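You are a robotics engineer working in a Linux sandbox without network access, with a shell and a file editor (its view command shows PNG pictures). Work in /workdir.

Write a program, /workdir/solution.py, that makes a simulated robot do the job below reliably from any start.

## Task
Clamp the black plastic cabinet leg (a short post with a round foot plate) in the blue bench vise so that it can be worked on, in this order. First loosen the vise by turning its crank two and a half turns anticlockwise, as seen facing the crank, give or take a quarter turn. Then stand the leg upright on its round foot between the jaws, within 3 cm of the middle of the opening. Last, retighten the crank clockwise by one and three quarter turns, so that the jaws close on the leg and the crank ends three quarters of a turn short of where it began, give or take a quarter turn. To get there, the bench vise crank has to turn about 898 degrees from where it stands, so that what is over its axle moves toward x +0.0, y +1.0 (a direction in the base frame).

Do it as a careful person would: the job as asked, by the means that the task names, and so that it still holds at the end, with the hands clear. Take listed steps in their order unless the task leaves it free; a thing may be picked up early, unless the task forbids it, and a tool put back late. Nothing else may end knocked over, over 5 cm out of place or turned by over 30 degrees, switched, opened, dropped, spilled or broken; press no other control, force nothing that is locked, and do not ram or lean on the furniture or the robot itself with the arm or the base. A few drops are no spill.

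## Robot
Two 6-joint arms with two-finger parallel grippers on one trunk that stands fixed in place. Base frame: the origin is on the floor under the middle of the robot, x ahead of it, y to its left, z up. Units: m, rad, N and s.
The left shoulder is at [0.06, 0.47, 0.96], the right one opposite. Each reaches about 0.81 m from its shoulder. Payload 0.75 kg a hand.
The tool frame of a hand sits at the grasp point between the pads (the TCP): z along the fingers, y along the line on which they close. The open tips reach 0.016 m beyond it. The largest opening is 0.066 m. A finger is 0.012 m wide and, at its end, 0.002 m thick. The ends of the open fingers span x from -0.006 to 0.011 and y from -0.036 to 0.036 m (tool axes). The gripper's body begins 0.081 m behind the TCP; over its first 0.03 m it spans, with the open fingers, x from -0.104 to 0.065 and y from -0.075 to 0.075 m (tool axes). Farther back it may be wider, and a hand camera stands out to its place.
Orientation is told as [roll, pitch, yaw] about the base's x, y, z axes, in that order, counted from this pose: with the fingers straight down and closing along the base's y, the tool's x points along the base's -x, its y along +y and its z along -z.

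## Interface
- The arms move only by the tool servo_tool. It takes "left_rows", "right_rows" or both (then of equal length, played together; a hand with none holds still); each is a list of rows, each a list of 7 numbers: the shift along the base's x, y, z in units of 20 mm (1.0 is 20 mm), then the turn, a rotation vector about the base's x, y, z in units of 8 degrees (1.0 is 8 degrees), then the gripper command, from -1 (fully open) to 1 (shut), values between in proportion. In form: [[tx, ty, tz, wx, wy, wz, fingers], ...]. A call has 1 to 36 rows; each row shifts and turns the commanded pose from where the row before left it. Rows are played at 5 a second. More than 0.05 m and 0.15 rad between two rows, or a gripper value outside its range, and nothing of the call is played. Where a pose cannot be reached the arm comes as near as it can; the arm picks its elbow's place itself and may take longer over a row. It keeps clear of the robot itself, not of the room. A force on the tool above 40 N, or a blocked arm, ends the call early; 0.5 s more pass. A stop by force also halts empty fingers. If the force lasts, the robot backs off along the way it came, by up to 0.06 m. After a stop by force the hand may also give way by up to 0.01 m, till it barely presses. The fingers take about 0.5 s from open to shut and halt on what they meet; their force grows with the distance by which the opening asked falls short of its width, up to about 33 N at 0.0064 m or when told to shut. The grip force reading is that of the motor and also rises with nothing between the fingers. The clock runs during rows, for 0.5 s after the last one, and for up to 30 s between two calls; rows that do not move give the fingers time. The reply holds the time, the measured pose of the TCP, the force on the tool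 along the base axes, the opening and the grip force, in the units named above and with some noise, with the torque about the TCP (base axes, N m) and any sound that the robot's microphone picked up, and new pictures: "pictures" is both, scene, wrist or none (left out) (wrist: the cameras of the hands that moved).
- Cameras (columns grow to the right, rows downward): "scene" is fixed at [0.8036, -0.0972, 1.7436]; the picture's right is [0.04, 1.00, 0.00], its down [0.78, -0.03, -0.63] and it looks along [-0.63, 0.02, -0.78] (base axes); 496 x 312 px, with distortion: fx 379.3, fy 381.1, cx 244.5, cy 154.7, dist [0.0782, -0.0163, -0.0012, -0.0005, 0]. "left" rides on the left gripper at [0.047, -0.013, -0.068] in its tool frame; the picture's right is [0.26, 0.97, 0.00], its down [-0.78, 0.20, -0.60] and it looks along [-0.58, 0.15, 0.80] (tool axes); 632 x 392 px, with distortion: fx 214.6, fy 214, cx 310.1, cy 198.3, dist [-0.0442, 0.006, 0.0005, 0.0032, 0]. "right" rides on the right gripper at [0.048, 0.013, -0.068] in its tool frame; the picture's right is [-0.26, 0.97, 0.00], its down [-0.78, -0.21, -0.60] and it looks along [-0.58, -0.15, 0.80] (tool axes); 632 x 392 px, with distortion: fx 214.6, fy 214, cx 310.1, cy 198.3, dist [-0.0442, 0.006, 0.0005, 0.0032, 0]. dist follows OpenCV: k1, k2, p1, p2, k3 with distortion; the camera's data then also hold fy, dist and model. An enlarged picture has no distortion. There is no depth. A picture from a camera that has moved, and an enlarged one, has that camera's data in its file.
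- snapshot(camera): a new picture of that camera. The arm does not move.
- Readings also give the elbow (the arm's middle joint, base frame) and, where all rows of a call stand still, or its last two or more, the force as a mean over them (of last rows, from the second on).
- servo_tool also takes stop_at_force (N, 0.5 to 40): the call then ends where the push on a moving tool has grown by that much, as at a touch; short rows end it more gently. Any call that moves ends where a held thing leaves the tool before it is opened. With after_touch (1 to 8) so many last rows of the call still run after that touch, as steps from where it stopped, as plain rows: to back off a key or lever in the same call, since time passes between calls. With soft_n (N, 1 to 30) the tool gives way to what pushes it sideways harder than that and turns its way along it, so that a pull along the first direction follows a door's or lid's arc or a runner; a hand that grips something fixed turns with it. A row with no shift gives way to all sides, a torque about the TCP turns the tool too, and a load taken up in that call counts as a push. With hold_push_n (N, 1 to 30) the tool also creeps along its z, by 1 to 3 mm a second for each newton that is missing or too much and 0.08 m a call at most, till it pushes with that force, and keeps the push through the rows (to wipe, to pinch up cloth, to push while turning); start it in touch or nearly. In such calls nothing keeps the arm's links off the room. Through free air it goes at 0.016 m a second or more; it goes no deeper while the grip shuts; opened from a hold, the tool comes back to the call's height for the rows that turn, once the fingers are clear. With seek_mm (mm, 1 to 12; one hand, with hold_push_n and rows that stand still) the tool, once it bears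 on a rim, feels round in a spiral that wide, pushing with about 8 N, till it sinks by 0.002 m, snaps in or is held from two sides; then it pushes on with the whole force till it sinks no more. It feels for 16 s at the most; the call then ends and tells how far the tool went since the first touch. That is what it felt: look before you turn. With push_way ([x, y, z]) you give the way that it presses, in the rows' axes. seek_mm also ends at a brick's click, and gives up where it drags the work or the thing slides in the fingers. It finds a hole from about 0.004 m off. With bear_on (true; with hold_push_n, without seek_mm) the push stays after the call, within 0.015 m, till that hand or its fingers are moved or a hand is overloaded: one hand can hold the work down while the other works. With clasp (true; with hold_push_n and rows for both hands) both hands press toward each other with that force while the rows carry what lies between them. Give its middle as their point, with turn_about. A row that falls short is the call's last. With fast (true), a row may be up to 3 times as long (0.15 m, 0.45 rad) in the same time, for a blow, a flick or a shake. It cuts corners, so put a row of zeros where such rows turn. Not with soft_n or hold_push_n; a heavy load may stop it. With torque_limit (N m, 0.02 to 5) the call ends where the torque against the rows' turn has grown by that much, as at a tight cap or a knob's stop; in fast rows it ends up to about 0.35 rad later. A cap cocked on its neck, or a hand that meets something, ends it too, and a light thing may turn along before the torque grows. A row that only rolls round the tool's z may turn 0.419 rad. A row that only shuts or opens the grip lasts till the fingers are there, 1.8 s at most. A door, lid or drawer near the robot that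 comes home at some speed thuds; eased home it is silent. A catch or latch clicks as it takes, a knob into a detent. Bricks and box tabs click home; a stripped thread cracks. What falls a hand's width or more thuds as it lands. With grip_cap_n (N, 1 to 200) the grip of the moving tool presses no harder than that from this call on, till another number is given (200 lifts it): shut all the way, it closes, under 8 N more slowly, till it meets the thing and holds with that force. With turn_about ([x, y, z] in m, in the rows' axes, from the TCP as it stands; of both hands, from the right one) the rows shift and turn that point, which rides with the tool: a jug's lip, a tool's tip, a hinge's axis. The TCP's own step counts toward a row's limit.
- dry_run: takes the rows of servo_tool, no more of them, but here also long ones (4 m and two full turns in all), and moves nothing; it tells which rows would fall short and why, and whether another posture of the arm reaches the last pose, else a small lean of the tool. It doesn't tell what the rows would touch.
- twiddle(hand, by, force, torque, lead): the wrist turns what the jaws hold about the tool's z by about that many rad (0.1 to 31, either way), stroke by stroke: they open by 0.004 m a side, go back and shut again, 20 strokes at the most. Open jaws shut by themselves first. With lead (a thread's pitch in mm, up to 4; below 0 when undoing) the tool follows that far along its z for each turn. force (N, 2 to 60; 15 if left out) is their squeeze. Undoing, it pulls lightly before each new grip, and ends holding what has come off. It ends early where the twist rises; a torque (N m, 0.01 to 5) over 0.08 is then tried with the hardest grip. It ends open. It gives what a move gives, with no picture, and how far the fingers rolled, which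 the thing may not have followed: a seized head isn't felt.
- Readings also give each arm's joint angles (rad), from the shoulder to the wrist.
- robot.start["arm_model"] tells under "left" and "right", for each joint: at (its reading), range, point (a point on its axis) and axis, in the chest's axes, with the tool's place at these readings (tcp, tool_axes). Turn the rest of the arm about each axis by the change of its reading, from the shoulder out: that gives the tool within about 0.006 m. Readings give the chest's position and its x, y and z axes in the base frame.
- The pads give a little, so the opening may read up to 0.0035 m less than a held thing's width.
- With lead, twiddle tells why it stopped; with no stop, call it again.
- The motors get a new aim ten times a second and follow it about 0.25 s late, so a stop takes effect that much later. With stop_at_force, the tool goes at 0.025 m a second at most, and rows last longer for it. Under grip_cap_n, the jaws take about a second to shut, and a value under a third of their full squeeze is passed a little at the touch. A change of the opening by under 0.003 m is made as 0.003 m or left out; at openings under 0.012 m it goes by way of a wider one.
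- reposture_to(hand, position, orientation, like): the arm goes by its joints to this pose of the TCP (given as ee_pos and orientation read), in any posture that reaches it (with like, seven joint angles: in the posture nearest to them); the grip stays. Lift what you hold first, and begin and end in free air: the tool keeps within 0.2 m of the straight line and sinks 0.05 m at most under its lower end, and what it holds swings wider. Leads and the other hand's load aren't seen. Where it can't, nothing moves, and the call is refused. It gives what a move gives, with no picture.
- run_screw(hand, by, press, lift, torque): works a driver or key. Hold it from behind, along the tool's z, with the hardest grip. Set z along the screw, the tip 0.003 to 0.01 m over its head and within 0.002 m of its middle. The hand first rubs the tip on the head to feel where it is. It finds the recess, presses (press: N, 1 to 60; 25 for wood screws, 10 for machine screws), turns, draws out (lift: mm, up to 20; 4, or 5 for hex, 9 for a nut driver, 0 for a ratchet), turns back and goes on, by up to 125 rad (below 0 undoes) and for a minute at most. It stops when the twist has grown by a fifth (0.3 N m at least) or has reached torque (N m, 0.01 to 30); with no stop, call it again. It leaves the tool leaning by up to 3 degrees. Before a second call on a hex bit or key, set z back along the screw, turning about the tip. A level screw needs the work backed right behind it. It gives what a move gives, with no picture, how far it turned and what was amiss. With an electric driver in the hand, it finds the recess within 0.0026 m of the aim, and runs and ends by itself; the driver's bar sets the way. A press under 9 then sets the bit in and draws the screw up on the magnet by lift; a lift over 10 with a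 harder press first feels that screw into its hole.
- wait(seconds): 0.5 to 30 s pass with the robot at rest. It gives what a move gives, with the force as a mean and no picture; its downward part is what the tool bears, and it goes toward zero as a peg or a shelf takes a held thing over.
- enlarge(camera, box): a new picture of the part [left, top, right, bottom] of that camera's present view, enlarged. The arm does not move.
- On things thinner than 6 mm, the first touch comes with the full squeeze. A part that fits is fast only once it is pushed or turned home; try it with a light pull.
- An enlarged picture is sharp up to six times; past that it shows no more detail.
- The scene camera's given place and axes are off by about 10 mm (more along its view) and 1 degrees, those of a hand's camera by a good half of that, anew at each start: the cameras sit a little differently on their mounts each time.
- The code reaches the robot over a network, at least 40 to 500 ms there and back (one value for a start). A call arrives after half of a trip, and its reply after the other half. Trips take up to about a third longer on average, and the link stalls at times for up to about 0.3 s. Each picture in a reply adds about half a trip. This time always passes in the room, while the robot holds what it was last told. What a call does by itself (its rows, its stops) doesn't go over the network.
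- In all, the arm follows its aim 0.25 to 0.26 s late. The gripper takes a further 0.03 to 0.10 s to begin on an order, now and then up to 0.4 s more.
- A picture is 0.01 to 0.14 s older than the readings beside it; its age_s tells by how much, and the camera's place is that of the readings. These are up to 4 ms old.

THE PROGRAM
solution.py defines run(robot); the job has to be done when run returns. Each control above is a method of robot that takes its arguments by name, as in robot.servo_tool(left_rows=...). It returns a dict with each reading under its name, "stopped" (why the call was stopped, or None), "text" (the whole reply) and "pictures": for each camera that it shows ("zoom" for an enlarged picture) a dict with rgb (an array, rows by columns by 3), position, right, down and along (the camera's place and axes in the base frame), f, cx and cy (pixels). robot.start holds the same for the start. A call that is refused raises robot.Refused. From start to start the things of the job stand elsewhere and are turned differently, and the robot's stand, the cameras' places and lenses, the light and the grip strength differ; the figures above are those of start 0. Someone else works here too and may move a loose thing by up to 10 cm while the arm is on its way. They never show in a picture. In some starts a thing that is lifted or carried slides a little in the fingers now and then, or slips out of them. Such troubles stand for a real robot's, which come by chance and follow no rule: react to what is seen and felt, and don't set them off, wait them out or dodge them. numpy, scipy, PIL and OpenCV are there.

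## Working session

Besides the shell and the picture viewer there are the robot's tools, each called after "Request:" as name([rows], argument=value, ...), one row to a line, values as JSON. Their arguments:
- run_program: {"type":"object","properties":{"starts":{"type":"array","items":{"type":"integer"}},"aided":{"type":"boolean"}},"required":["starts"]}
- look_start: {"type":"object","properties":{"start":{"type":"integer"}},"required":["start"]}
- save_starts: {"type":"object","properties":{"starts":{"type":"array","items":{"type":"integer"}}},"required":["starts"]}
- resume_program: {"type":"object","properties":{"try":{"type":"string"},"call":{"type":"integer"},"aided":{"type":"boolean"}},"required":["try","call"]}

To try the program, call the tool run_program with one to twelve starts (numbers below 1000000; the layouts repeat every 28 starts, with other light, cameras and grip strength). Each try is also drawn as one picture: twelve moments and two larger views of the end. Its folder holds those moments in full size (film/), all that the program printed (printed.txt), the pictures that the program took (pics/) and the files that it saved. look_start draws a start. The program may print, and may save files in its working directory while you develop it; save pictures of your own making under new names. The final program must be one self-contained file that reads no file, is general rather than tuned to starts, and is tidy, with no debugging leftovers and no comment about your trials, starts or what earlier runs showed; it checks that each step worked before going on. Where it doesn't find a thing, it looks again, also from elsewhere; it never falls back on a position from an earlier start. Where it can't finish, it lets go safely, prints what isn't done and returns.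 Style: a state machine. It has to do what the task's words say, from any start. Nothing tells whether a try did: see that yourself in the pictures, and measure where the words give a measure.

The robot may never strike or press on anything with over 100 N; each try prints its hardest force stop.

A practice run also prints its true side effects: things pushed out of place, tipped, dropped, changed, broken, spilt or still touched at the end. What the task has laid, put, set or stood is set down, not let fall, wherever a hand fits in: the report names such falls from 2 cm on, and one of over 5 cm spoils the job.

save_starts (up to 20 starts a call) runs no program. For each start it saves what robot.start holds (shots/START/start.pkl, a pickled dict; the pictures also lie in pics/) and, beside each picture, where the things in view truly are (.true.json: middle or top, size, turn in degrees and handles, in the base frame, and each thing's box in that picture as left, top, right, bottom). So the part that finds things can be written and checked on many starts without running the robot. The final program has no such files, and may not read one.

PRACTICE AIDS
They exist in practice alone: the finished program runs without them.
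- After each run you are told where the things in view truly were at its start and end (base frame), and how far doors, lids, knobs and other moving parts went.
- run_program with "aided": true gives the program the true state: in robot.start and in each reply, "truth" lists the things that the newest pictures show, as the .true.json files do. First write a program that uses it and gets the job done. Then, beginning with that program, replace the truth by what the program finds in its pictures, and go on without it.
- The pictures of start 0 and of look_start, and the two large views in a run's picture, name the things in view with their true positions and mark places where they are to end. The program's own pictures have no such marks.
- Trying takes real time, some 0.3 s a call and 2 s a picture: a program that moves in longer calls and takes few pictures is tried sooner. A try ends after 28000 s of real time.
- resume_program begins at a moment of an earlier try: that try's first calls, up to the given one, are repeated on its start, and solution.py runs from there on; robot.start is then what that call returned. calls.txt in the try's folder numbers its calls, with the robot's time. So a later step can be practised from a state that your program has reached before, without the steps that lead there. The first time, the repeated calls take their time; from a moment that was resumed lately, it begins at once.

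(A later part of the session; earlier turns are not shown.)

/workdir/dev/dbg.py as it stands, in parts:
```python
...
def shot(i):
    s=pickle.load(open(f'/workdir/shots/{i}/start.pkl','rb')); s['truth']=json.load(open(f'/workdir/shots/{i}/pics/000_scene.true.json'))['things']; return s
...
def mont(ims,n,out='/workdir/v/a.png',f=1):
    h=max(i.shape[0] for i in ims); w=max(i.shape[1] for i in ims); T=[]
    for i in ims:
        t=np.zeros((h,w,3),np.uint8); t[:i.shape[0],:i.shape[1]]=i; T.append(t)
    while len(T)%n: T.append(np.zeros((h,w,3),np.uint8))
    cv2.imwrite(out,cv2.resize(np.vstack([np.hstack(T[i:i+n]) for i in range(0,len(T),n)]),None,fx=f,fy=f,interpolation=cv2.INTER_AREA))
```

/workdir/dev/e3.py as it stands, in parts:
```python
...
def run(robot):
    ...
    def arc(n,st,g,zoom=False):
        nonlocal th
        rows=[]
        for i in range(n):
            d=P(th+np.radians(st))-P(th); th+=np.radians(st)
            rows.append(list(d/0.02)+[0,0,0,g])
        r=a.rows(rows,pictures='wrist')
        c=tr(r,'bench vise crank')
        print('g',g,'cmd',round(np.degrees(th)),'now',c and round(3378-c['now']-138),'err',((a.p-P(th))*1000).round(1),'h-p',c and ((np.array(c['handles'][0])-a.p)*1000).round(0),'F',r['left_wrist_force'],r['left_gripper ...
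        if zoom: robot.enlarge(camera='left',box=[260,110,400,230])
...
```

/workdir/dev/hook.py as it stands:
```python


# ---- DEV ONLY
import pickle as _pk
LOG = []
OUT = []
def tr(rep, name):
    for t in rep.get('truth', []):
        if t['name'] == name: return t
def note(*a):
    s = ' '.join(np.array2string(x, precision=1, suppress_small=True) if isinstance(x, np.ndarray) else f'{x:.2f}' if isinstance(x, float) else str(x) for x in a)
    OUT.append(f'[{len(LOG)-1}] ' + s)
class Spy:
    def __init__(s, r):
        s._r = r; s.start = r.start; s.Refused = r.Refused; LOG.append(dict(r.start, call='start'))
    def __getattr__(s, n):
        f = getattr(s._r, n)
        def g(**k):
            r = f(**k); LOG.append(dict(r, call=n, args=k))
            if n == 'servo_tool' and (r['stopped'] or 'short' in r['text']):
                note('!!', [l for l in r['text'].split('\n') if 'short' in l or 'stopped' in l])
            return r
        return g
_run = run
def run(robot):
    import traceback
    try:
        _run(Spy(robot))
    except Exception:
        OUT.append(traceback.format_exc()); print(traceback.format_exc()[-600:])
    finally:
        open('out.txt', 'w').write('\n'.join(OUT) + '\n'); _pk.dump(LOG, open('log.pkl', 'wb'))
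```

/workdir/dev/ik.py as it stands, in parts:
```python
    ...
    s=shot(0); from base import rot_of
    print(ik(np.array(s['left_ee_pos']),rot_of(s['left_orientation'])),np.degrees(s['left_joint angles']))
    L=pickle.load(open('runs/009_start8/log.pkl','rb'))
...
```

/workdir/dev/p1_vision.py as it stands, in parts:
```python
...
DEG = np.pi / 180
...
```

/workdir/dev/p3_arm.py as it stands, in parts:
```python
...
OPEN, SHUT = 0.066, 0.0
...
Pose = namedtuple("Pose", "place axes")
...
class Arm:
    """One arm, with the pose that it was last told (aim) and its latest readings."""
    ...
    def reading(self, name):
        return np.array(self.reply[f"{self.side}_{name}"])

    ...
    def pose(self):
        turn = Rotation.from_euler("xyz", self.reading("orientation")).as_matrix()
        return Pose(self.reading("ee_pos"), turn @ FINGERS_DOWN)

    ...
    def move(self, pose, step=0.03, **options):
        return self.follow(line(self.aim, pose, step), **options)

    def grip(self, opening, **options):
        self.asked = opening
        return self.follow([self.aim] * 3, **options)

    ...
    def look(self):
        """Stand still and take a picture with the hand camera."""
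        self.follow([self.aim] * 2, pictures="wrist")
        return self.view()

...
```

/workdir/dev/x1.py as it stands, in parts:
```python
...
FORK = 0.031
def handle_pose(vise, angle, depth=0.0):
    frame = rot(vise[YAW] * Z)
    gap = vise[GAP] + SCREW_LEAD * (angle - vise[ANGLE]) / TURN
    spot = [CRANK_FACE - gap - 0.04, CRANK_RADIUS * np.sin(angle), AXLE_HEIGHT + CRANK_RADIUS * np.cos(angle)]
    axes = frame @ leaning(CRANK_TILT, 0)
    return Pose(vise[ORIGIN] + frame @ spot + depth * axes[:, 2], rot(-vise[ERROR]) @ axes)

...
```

```bash
cd /workdir; cat $(ls -d runs/* | tail -1)/out.txt | cut -c1-220
```

```text
[2] look [1.5 2.2 0. ] [ 0.9 -1.8 -0.4] gap 43.26 ang -138.00 sup 0.82
[4] look [0.2 3.  1.3] [ 0.9 -1.9 -0.9] gap 42.56 ang -138.00 sup 0.87
[6] look [ 0.9  2.9 -0.8] [ 0.7 -1.6 -1.2] gap 42.49 ang -137.95 sup 0.80
[8] at est -138 true -138 h-p [-1. -3. -3.] lag [-1. -0.  4.] F [ 1. -3.  7.] w 66.10 ([0.512, 0.078, 0.927], 0) 0.06
[10] grip est -138 true -138 h-p [-9. -3. 10.] lag [-1. -0.  3.] F [-2.  1.  7.] w 19.30 ([0.512, 0.078, 0.927], 0) 0.06
[11] side est -54 true -55 h-p [-5. -4.  4.] lag [-1. -8. -7.] F [ 11. -21.  -9.] w 20.70 ([0.512, 0.078, 0.927], 0) 0.05
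[14] fork est 49 true 46 h-p [-3. -9. 13.] lag [ 0. -3.  1.] F [  4. -16.   4.] w 31.90 ([0.512, 0.078, 0.927], 0) 0.05
[16] grip est 49 true 50 h-p [ 1. -3.  5.] lag [-2.  1. -5.] F [  4.   0. -10.] w 20.40 ([0.512, 0.078, 0.927], 0) 0.05
[17] side est 128 true 127 h-p [-3. -2. 20.] lag [-5.  7. -1.] F [-15.  13.   8.] w 17.60 ([0.512, 0.078, 0.927], 0) 0.05
[20] fork est 220 true 220 h-p [ -2.   2. -10.] lag [-1. 12. -6.] F [-1. 17. -3.] w 32.20 ([0.512, 0.078, 0.927], 0) 0.05
[22] grip est 220 true 220 h-p [-10.  -3.   9.] lag [-0. -0.  4.] F [-2. -4.  8.] w 19.60 ([0.512, 0.078, 0.927], 0) 0.05
[23] side est 307 true 307 h-p [-6. -3.  5.] lag [ 0. -7. -6.] F [ 11. -21.  -8.] w 20.70 ([0.512, 0.078, 0.927], 0) 0.05
[26] fork est 409 true 406 h-p [-2. -9. 13.] lag [-1. -3.  1.] F [  5. -16.   4.] w 31.90 ([0.512, 0.078, 0.927], 0) 0.05
[28] grip est 409 true 410 h-p [ 0. -3.  3.] lag [-2.  1. -4.] F [ 8. -1. -8.] w 20.70 ([0.512, 0.078, 0.927], 0) 0.05
[29] side est 488 true 487 h-p [-4. -2. 18.] lag [-4.  7.  1.] F [-15.  10.   8.] w 17.60 ([0.512, 0.078, 0.927], 0) 0.05
[32] fork est 581 true 580 h-p [-2.  2. -9.] lag [-0. 11. -6.] F [-2. 17. -3.] w 32.20 ([0.512, 0.078, 0.927], 0) 0.04
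[34] grip est 581 true 582 h-p [-10.  -3.   8.] lag [ 0. -1.  4.] F [-2. -2.  8.] w 19.60 ([0.512, 0.078, 0.927], 0) 0.04
[35] side est 666 true 666 h-p [-7. -3.  4.] lag [ 1. -8. -7.] F [ 10. -22.  -9.] w 20.70 ([0.512, 0.078, 0.927], 0) 0.04
[38] fork est 758 true 757 h-p [-4. -8.  9.] lag [ 1. -3.  1.] F [  3. -16.   5.] w 31.90 ([0.512, 0.078, 0.927], 0) 0.04
[40] off est 758 true 757 h-p [ -5. -12. -68.] lag [ 2.  1. -7.] F [  1.  -2. -10.] w 49.80 ([0.512, 0.078, 0.927], 0) 0.04
[42] look [-1.1  1.9 -1.8] [ 0.7 -1.2 -1. ] gap 56.99 ang 757.82 sup 0.82
[44] look [1.4 2.2 0.2] [ 0.8 -1.7 -0.3] gap 58.20 ang 757.82 sup 0.86
[50] at leg ([0.512, 0.078, 0.927], 0) p [513.1  84.6 959.6] lag [-0.3  4.4 -5.6] F [-12.8  11.4  -1.4] w 65.80
[52] held ([0.515, 0.08, 0.928], 0) p [513.6  83.9 959.6] lag [ 0.2  3.7 -5.6] F [-18.3  15.8   0.4] w 35.80
[53] !! ['left hand out of reach, approached as far as the arm can: row 10 (row 10: joint 3 at its end (1 is at the shoulder); short by 0.009 m and 0.0 rad)']
[54] lifted ([0.516, 0.078, 1.06], 0) p [ 514.1   82.5 1091.8] lag [ 0.  -0.1  0. ] F [-12.    9.2  -6.9] w 35.80
[56] over ([0.503, 0.243, 1.044], 3) p [ 504.2  247.6 1077.1] lag [  3.8  -2.4 -14.7] F [22.6 -7.5  6.2] w 35.80
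[58] over ([0.501, 0.251, 1.044], 3) p [ 502.9  254.7 1077.6] lag [  5.1  -2.3 -14.2] F [25.2 -7.7  7.1] w 35.80
[60] over ([0.501, 0.251, 1.045], 3) p [ 502.6  254.8 1077.8] lag [  5.4  -1.2 -14. ] F [22.2 -6.6  5.6] w 35.80
[62] over ([0.5, 0.251, 1.032], 3) p [ 501.4  254.9 1065.2] lag [  4.8  -0.1 -14.6] F [17.5 -4.5  2.7] w 35.80
[64] over ([0.5, 0.251, 1.022], 3) p [ 501.2  254.6 1054.7] lag [  4.2   0.6 -13.1] F [24.3 -6.3  6.5] w 35.80
[66] over ([0.499, 0.25, 1.008], 3) p [ 501.   253.6 1041.2] lag [  3.6   0.6 -14.6] F [24.  -5.9  6.3] w 35.80
[68] over ([0.499, 0.25, 0.996], 3) p [ 501.2  253.7 1031.6] lag [  2.4   0.7 -12.2] F [22.1 -6.2  5.5] w 35.80
[70] over ([0.5, 0.25, 0.989], 3) p [ 501.8  253.5 1024.8] lag [ 1.6  0.5 -8. ] F [12.7 -3.6  3. ] w 35.80
[72] over ([0.5, 0.249, 0.989], 3) p [ 502.   253.3 1024.6] lag [ 1.4  0.3 -4.2] F [18.8 -5.2  9.1] w 35.80
[74] down ([0.5, 0.249, 0.988], 2) p [ 501.9  253.1 1024.4] lag [ 0.9 -0.9 -0.4] F [17.1 -4.6 11.2] w 35.80
[76] open ([0.498, 0.248, 0.987], 0) p [ 501.6  253.1 1024.8] lag [ 0.6 -0.9 -0. ] F [-9.5  2.9 -4.2] w 65.80
[78] away ([0.498, 0.248, 0.987], 0) p [ 501.8  296.1 1115.1] lag [-1.5 -1.5  0.3] F [-22.2   4.2 -13.3] w 65.80
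[80] look [-1.8  2.7 -2.1] [ 0.8 -1.1 -0.8] gap 57.03 ang 757.37 sup 0.76
[82] at est 757 true 757 h-p [ 3. -4. -8.] lag [-3.  1. 10.] F [-1.  0.  6.] w 65.80 ([0.498, 0.248, 0.987], 0) 0.04
[84] fork est 676 true 678 h-p [ 2.  3. 15.] lag [-2.  8.  5.] F [-3. 15. -1.] w 31.40 ([0.498, 0.248, 0.987], 0) 0.04
[86] grip est 676 true 677 h-p [ 4. -3.  8.] lag [-3.  2. -5.] F [ 2. -4. -5.] w 19.90 ([0.498, 0.248, 0.987], 0) 0.04
[87] side est 601 true 601 h-p [ 2. -3. 17.] lag [ -8. -13.  12.] F [ -6. -19.   8.] w 17.60 ([0.498, 0.248, 0.987], 0) 0.04
[90] fork est 493 true 494 h-p [  3.  -7. -12.] lag [-4. -5.  4.] F [  6. -18.  -8.] w 31.40 ([0.5, 0.248, 0.987], 0) 0.05
[92] grip est 493 true 493 h-p [-5. -3.  5.] lag [-2.  0.  9.] F [-4.  0.  8.] w 20.20 ([0.5, 0.248, 0.987], 0) 0.05
[93] side est 413 true 413 h-p [-2. -3.  4.] lag [-3.  8. -4.] F [  5.  11. -21.] w 20.70 ([0.501, 0.248, 0.987], 0) 0.05
[96] fork est 316 true 318 h-p [ 2.  3. 15.] lag [-3.  8.  4.] F [-3. 16. -1.] w 31.10 ([0.503, 0.248, 0.987], 0) 0.05
[98] grip est 316 true 316 h-p [ 4. -3.  8.] lag [-3.  1. -5.] F [ 1. -1. -4.] w 19.90 ([0.503, 0.248, 0.987], 0) 0.05
[99] side est 245 true 245 h-p [ 2. -2. 21.] lag [ -8. -16.  13.] F [ -2. -24.   5.] w 16.50 ([0.504, 0.248, 0.987], 0) 0.05
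[102] fork est 137 true 137 h-p [  3.  -7. -12.] lag [-3. -6.  5.] F [  7. -17.  -7.] w 32.20 ([0.506, 0.248, 0.987], 0) 0.05
[104] off est 137 true 137 h-p [   3.  -13. -196.] lag [-3.  1. -1.] F [  3.  -2. -10.] w 50.10 ([0.506, 0.248, 0.987], 0) 0.05
[106] look [-0.4  2.4  0.1] [ 0.8 -1.7 -0.9] gap 46.89 ang 137.32 sup 0.79
[108] look [1.  2.  0.2] [ 0.7 -1.6 -0.3] gap 47.69 ang 137.32 sup 0.77
[108] end ([0.506, 0.248, 0.987], 0) p [ 406.3  230.6 1163.7] lag [-3.2  0.6  3.7] F [-17.4   9.5 -16.1] w 66.10
```

View /workdir/runs/010_start8/film.png

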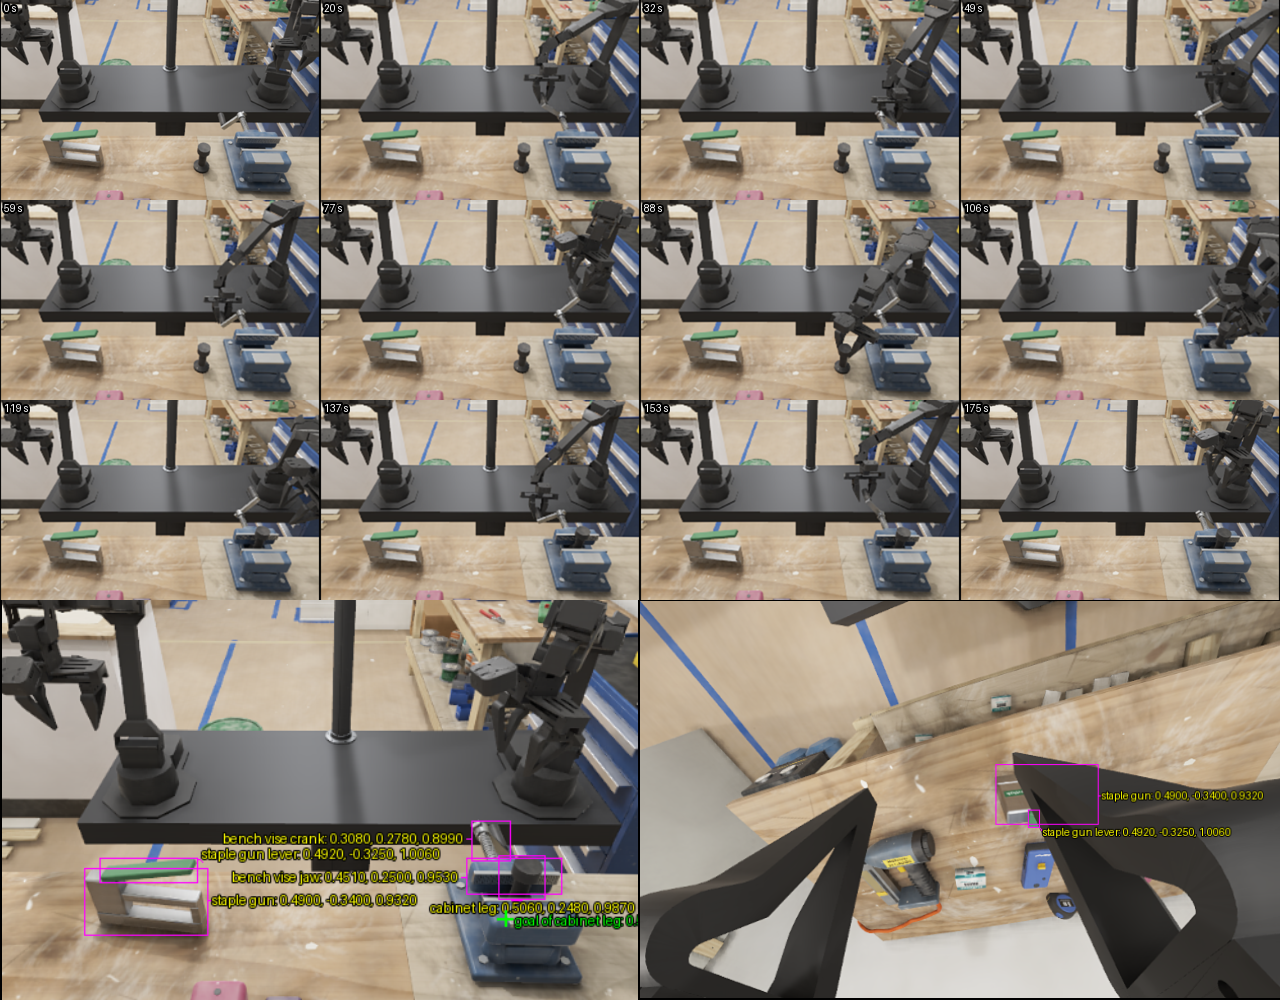

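```bash
cd /workdir; python - <<'EOF'
import sys; sys.path.insert(0,'dev')
from dbg import *
L=pickle.load(open('runs/010_start8/log.pkl','rb'))
ks=[46,48,50,54,56,64,74,78,108]
ims=[cv2.putText(L[k]['pictures']['left']['rgb'][...,::-1].copy(),str(k),(5,20),0,0.6,(0,255,0),1) for k in ks]
mont(ims,3,f=0.85)
for k in (52,53,54,56,70): print(k,np.degrees(L[k]['left_joint angles']).round(), L[k]['left_finger_force'])
EOF
```

```text
52 [40. 34.  0. 62.  2. 60. -1.] 33.1
53 [40. 45.  0. 16.  2. 95.  0.] 32.9
54 [40. 45.  0. 16.  2. 95.  0.] 33.2
56 [ 16.  25.   0.  56.  26.  94. -69.] 32.6
70 [ 16.  23.   0.  69.  26.  84. -74.] 32.6
```

View /workdir/v/a.png

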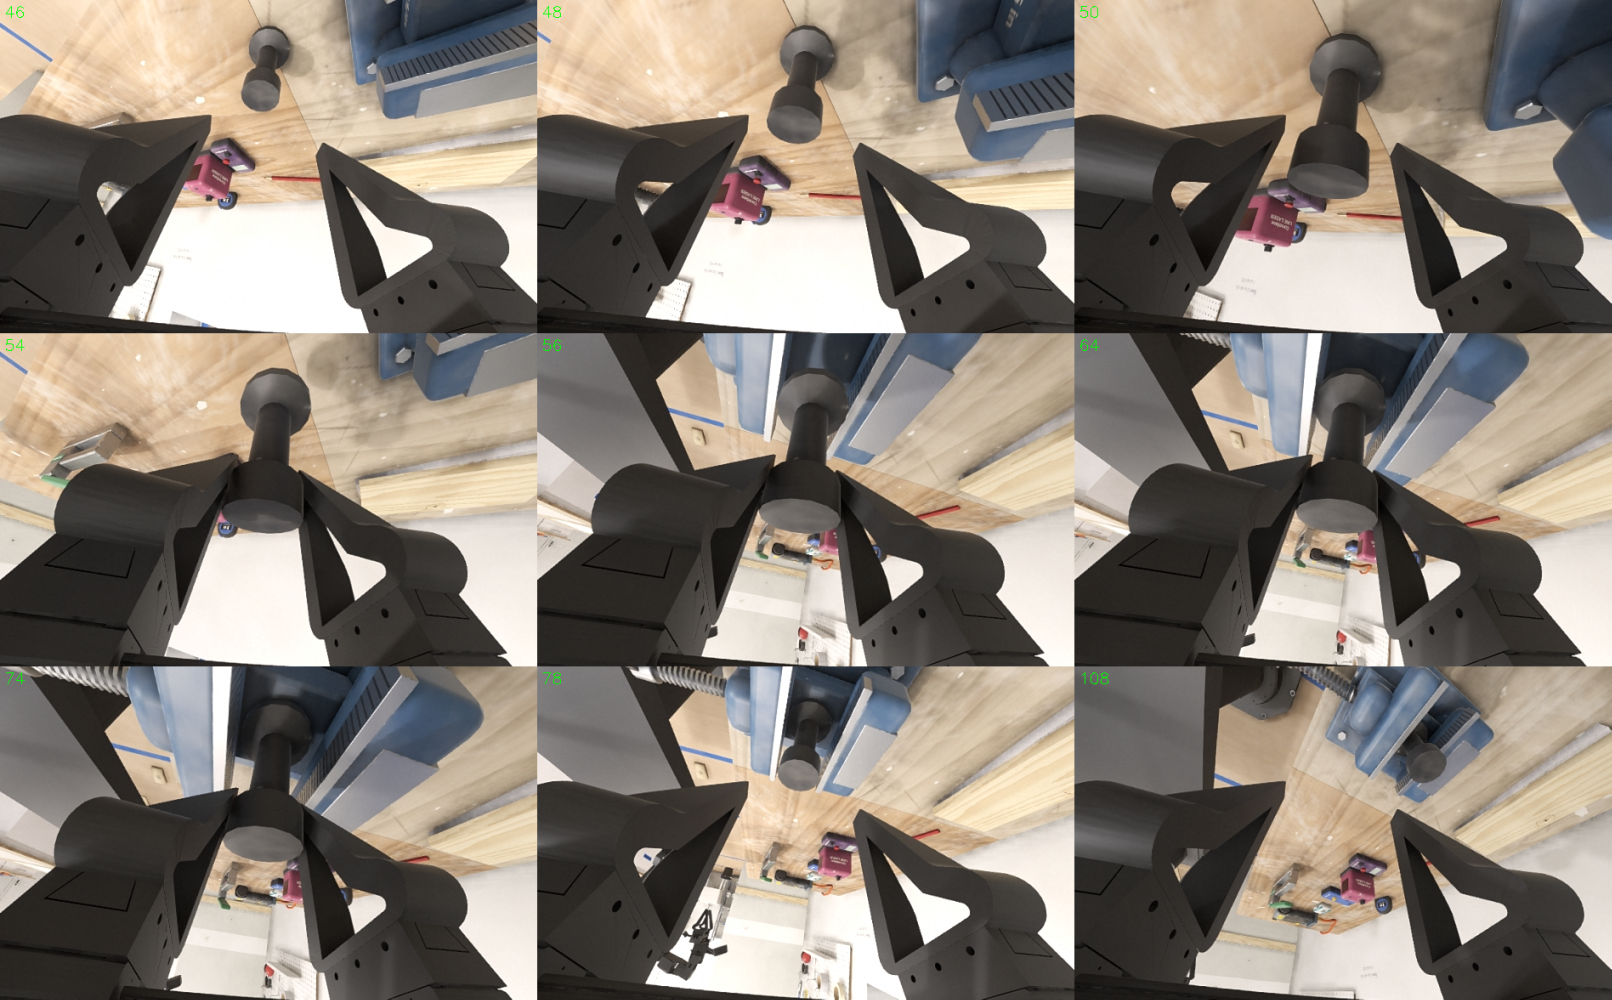

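```bash
cd /workdir; sed -n 99,108p runs/010_start8/calls.txt; cat > dev/x2.py <<'EOF'
def run(robot):
    arm = Arm(robot, 'left'); arm.asked = FORK
    vise = np.r_[0.5295-0.001, 0.2527, 0.879, 0.7*DEG, -1.3*DEG, -0.9*DEG, 0, 0.0475, 137 * DEG]
    arm.aim = Pose(arm.pose.place - np.array([-0.003, -0.006, 0.005]), arm.pose.axes)
    def rep(what):
        c = tr(arm.reply, 'bench vise crank'); l = tr(arm.reply, 'cabinet leg'); j = tr(arm.reply, 'bench vise jaw')
        note(what, 'true', c and round(3378 - c['now'] - 138), 'h-p', c and ((np.array(c['handles'][0]) - arm.pose.place) * 1000).round(), 'lag', ((arm.pose.place - arm.aim.place) * 1000).round(),
             'F', arm.reading('wrist_force').round(), 'w', arm.opening * 1000, l and (l['centre'], l['tilt'], l['yaw']), j and str(j['now']))
    arm.move(handle_pose(vise, 137 * DEG, 0.012), pictures='scene'); arm.grip(SHUT); rep('grip')
    for a in range(130, 40, -7):
        ok = arm.move(handle_pose(vise, a * DEG, 0.012)); rep(a)
        if not ok: break
EOF
cat dev/p1_vision.py dev/p2_find.py dev/p3_arm.py dev/x1.py dev/x2.py dev/hook.py > solution.py
```

```text
99 158.6 s servo_tool
100 160.0 s servo_tool
101 160.9 s servo_tool
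102 164.3 s servo_tool
103 165.7 s servo_tool
104 168.9 s servo_tool
105 170.1 s servo_tool
106 171.1 s servo_tool
107 174.1 s servo_tool
108 175.1 s servo_tool
```

Request:
resume_program(try="010_start8", call=102, aided=true)

```text
start 8: the program ran to its end; ended at 173 s after 10 calls; force stops 1, the hardest at 40 N; side effects: vise crank is still touched; picture: runs/011_start8/film.png
truly, at the start (base frame, m): bench vise crank middle [0.313, 0.222, 0.899], turned to 3378.0 degrees (shut 0.0, open 4200.0); cabinet leg middle [0.512, 0.078, 0.927], turned -154.0 degrees; bench vise throat top [0.48, 0.25, 0.94], turned -90.0 degrees; bench vise jaw middle [0.456, 0.25, 0.953], slid to 0.0563 (shut 0.0, open 0.07); staple gun lever middle [0.492, -0.325, 1.006], turned to -0.0 degrees (shut 0.0, open 19.0); staple gun middle [0.49, -0.34, 0.932], turned -98.0 degrees
truly, at the end (base frame, m): bench vise crank middle [0.309, 0.292, 0.928], turned to 3146.6 degrees (shut 0.0, open 4200.0); cabinet leg middle [0.506, 0.248, 0.988], turned 157.0 degrees; bench vise throat top [0.48, 0.25, 0.94], turned -90.0 degrees; bench vise jaw middle [0.452, 0.25, 0.953], slid to 0.0524 (shut 0.0, open 0.07); staple gun lever middle [0.492, -0.325, 1.006], turned to -0.0 degrees (shut 0.0, open 19.0); staple gun middle [0.49, -0.34, 0.932], turned -98.0 degrees
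truly, parts that move: bench vise crank turns from 0 (shut) to 4200 (open) degrees: 3378 at the start, 2483 to 3378 on the way, 3146.6 at the end; bench vise jaw slides from 0 (shut) to 70 (open) mm: 56.3 at the start, 41.4 to 56.3 on the way, 52.4 at the end; staple gun lever turns from 0 (shut) to 19 (open) degrees: -0 at the start, -0 to -0 on the way, -0 at the end; hinge borer quill slides from 0 (shut) to 60 (open) mm: -0 at the start, -0 to -0 on the way, -0 at the end
```

```bash
cd /workdir; cat $(ls -d runs/* | tail -1)/out.txt | cut -c1-220
```

```text
[2] grip true 136 h-p [-1. -3.  4.] lag [-5.  1.  7.] F [-8.  3.  3.] w 20.40 ([0.506, 0.248, 0.987], 0, 157.0) 0.0517
[3] 130 true 133 h-p [-1. -4.  4.] lag [-5. -2.  3.] F [  8. -13. -12.] w 20.40 ([0.506, 0.248, 0.987], 0, 157.0) 0.0518
[4] 123 true 126 h-p [-1. -3.  4.] lag [-5. -2.  3.] F [  9. -17. -14.] w 20.40 ([0.506, 0.248, 0.987], 0, 157.0) 0.0519
[5] 116 true 120 h-p [-1. -3.  4.] lag [-6. -3.  2.] F [  8. -16. -14.] w 20.20 ([0.506, 0.248, 0.987], 0, 157.0) 0.052
[6] 109 true 113 h-p [-0. -3.  5.] lag [-6. -1.  1.] F [  6. -10. -15.] w 19.90 ([0.506, 0.248, 0.987], 0, 157.0) 0.0521
[7] 102 true 106 h-p [-0. -4.  7.] lag [-6. -0. -0.] F [  9. -12. -21.] w 19.60 ([0.506, 0.248, 0.987], 0, 157.0) 0.0522
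[8] 95 true 99 h-p [ 0. -4.  7.] lag [-7.  0. -2.] F [ 11. -13. -24.] w 19.60 ([0.506, 0.248, 0.987], 0, 157.0) 0.0523
[9] 88 true 95 h-p [ 1. -3.  8.] lag [-7.  0. -7.] F [ 16. -15. -32.] w 19.90 ([0.506, 0.248, 0.987], 0, 157.0) 0.0524
[10] !! ['stopped in row 1 (left hand): the force on the tool passed its limit at 40 N (the readings are from after the stop); the commanded pose is now the measured one']
[10] 81 true 93 h-p [ 1. -3.  6.] lag [0. 0. 0.] F [3. 0. 0.] w 19.90 ([0.506, 0.248, 0.988], 0, 157.0) 0.0524
```

```bash
cd /workdir; python - <<'EOF'
import sys; sys.path.insert(0,'dev')
from dbg import *
for i in range(28):
    T={}
    for f in glob.glob(f'shots/{i}/pics/*.true.json'):
        for t in json.load(open(f))['things']: T[t['name']]=t
    th=np.array(T['bench vise throat']['top'])
    print(i,th[:2],'; '.join(f"{n[:14]} {((np.array(t.get('handles',[t.get('centre')])[0] if 'lever' in n else t.get('centre'))-th*[1,1,0])*100).round().astype(int)}" for n,t in T.items() if 'vise' not in n and 'switch' not in n and 'key' not in n and 'quill' not in n and 'staple' not in n))
ims=[shot(i)['pictures']['scene']['rgb'][...,::-1] for i in range(20,40)]
mont(ims,4,f=0.9)
EOF
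```

```text
0 [0.43 0.2 ] cabinet leg [ -1 -13  93]; hinge borer fe [ 10  36 127]
1 [0.43 0.25] cabinet leg [  2 -22  93]; brad nailer tr [ 14 -93  91]; brad nailer [ 17 -94  91]; hinge borer fe [ 10  36 127]
2 [0.48 0.3 ] cabinet leg [  2 -19  93]; hinge borer fe [ 10  36 127]; brad nailer tr [ 14 -93  91]; brad nailer [ 17 -94  91]
3 [0.53 0.2 ] cabinet leg [  2 -23  93]
4 [0.43 0.2 ] cabinet leg [  4 -23  93]; hinge borer bi [ 25  43 101]
5 [0.53 0.2 ] cabinet leg [  2 -24  93]
6 [0.38 0.25] cabinet leg [ -1 -20  93]; brad nailer tr [ 14 -93  91]; brad nailer [ 17 -94  91]; brad box [ 26 -79  89]; stud finder [ 26 -62  90]
7 [0.48 0.3 ] cabinet leg [  0 -23  93]; brad nailer tr [ 14 -93  91]; brad nailer [ 17 -94  91]
8 [0.48 0.25] cabinet leg [  3 -17  93]
9 [0.48 0.25] cabinet leg [  4 -16  93]; hinge borer fe [ 10  36 127]
10 [0.53 0.25] cabinet leg [  0 -18  93]
11 [0.53 0.25] cabinet leg [  4 -22  93]
12 [0.48 0.25] cabinet leg [  0 -14  93]; hinge borer fe [ 10  36 127]
13 [0.53 0.25] cabinet leg [ -1 -19  93]; hinge borer fe [ 10  36 127]
14 [0.48 0.25] cabinet leg [  3 -20  93]
15 [0.53 0.25] cabinet leg [  0 -21  93]
16 [0.43 0.25] cabinet leg [  3 -22  93]; hinge borer fe [ 10  36 127]; brad nailer tr [ 14 -93  91]; brad nailer [ 17 -94  91]
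17 [0.53 0.2 ] cabinet leg [ -1 -26  93]
18 [0.53 0.2 ] cabinet leg [  3 -22  93]
19 [0.48 0.2 ] cabinet leg [  1 -13  93]; spanner [-53  49  96]
20 [0.48 0.2 ] cabinet leg [ -1 -24  93]
21 [0.48 0.25] cabinet leg [ -1 -21  93]
22 [0.48 0.2 ] cabinet leg [  3 -23  93]
23 [0.53 0.25] cabinet leg [  3 -21  93]
24 [0.48 0.25] cabinet leg [  0 -12  93]; hinge borer fe [ 10  36 127]
25 [0.43 0.25] cabinet leg [  2 -25  93]; hinge borer fe [ 10  36 127]; brad nailer tr [ 14 -93  91]; brad nailer [ 17 -94  91]
26 [0.53 0.2 ] cabinet leg [  2 -26  93]
27 [0.48 0.25] cabinet leg [  0 -11  93]
```

View /workdir/v/a.png

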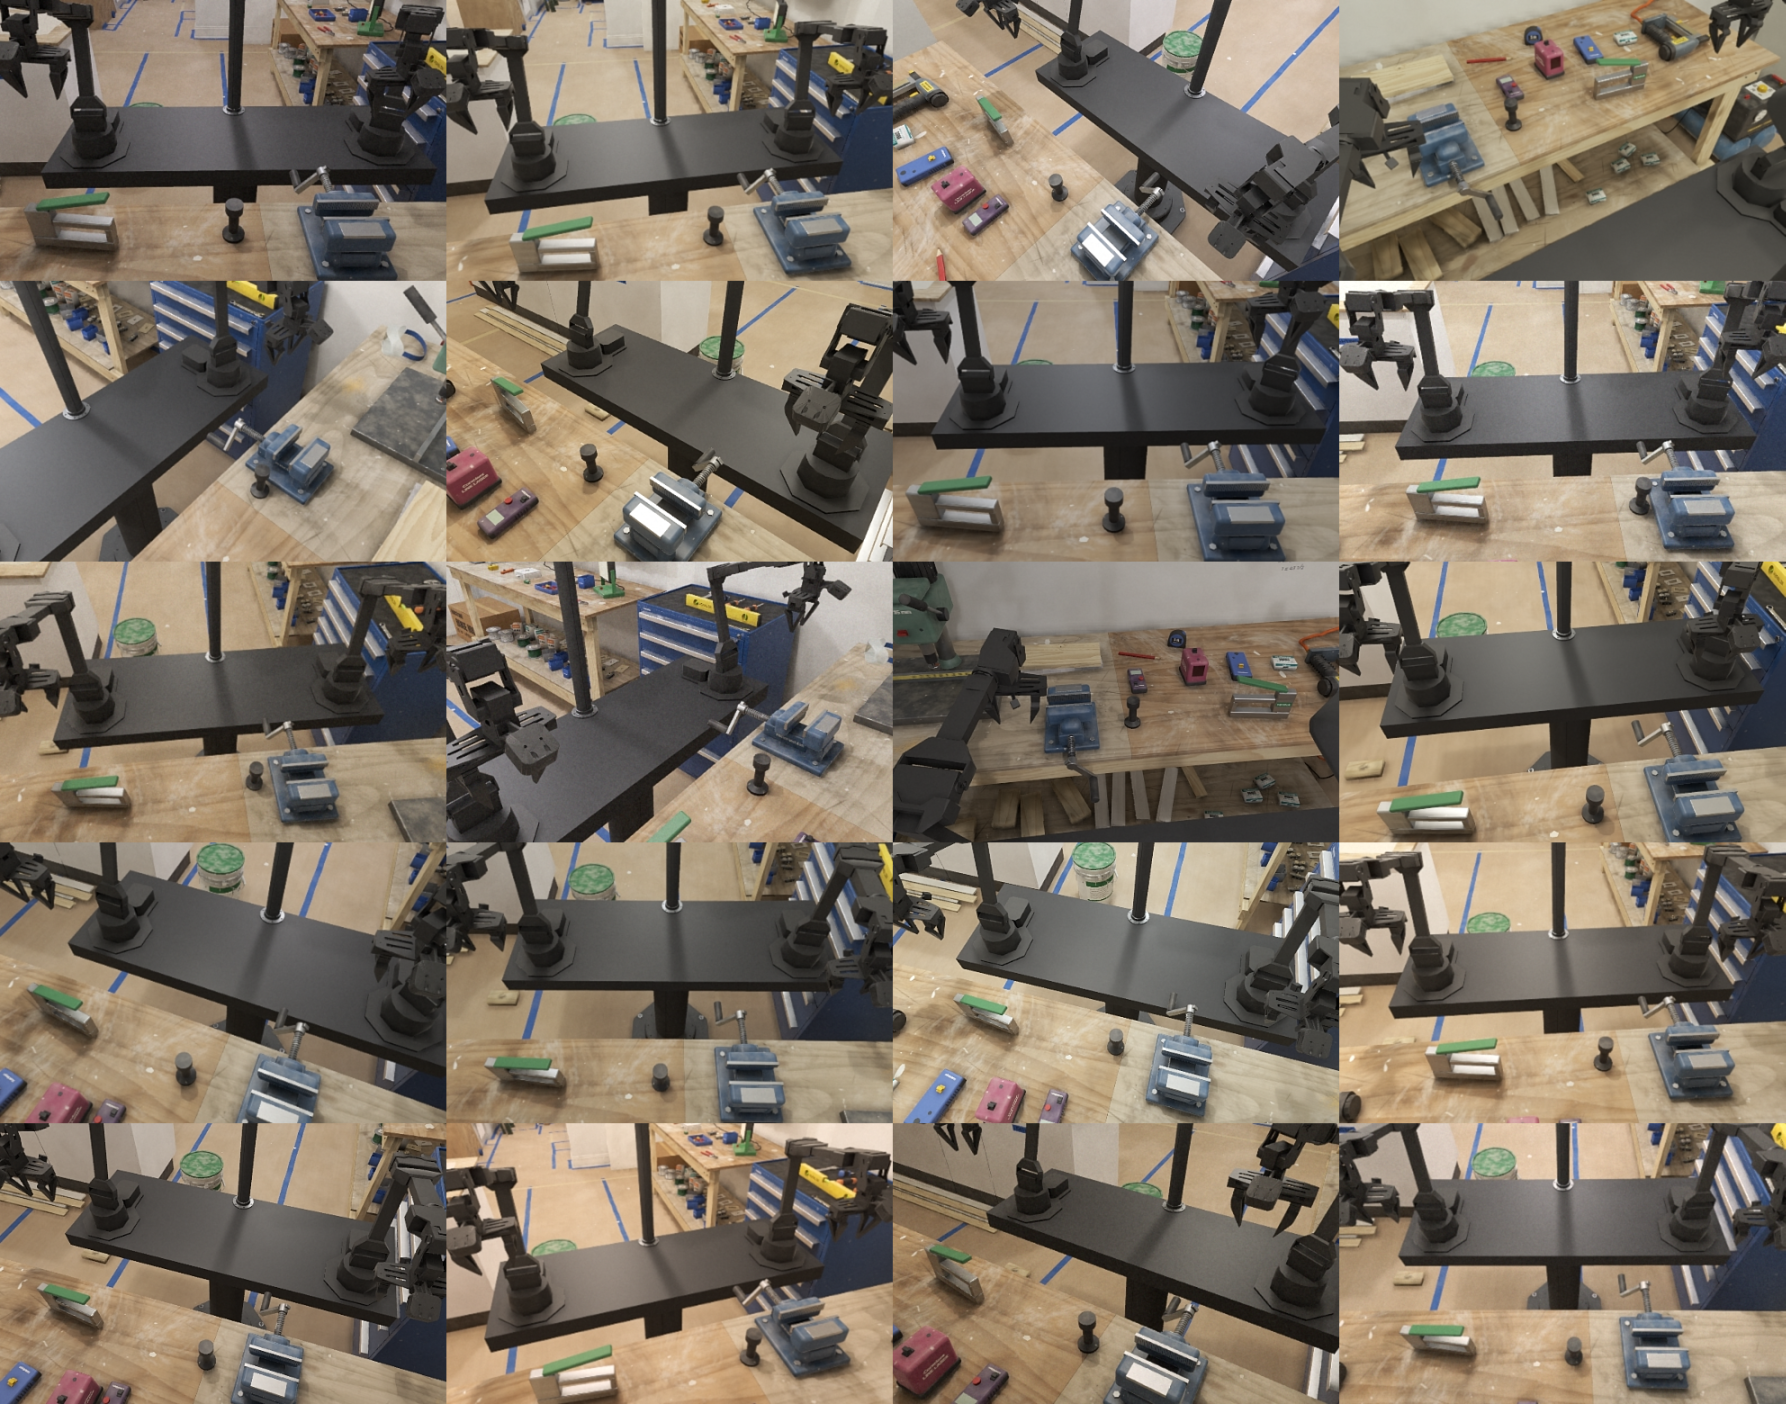

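```bash
cd /workdir; python - <<'EOF'
import sys; sys.path.insert(0,'dev')
from dbg import *
L=pickle.load(open('runs/010_start8/log.pkl','rb')); M=pickle.load(open('runs/009_start8/log.pkl','rb'))
ims=[r['pictures']['left']['rgb'][...,::-1] for r in [L[2],L[4],L[6],L[42],L[106],M[30]]]
mont(ims,3,f=0.85)
EOF
```

```text
(no output)
```

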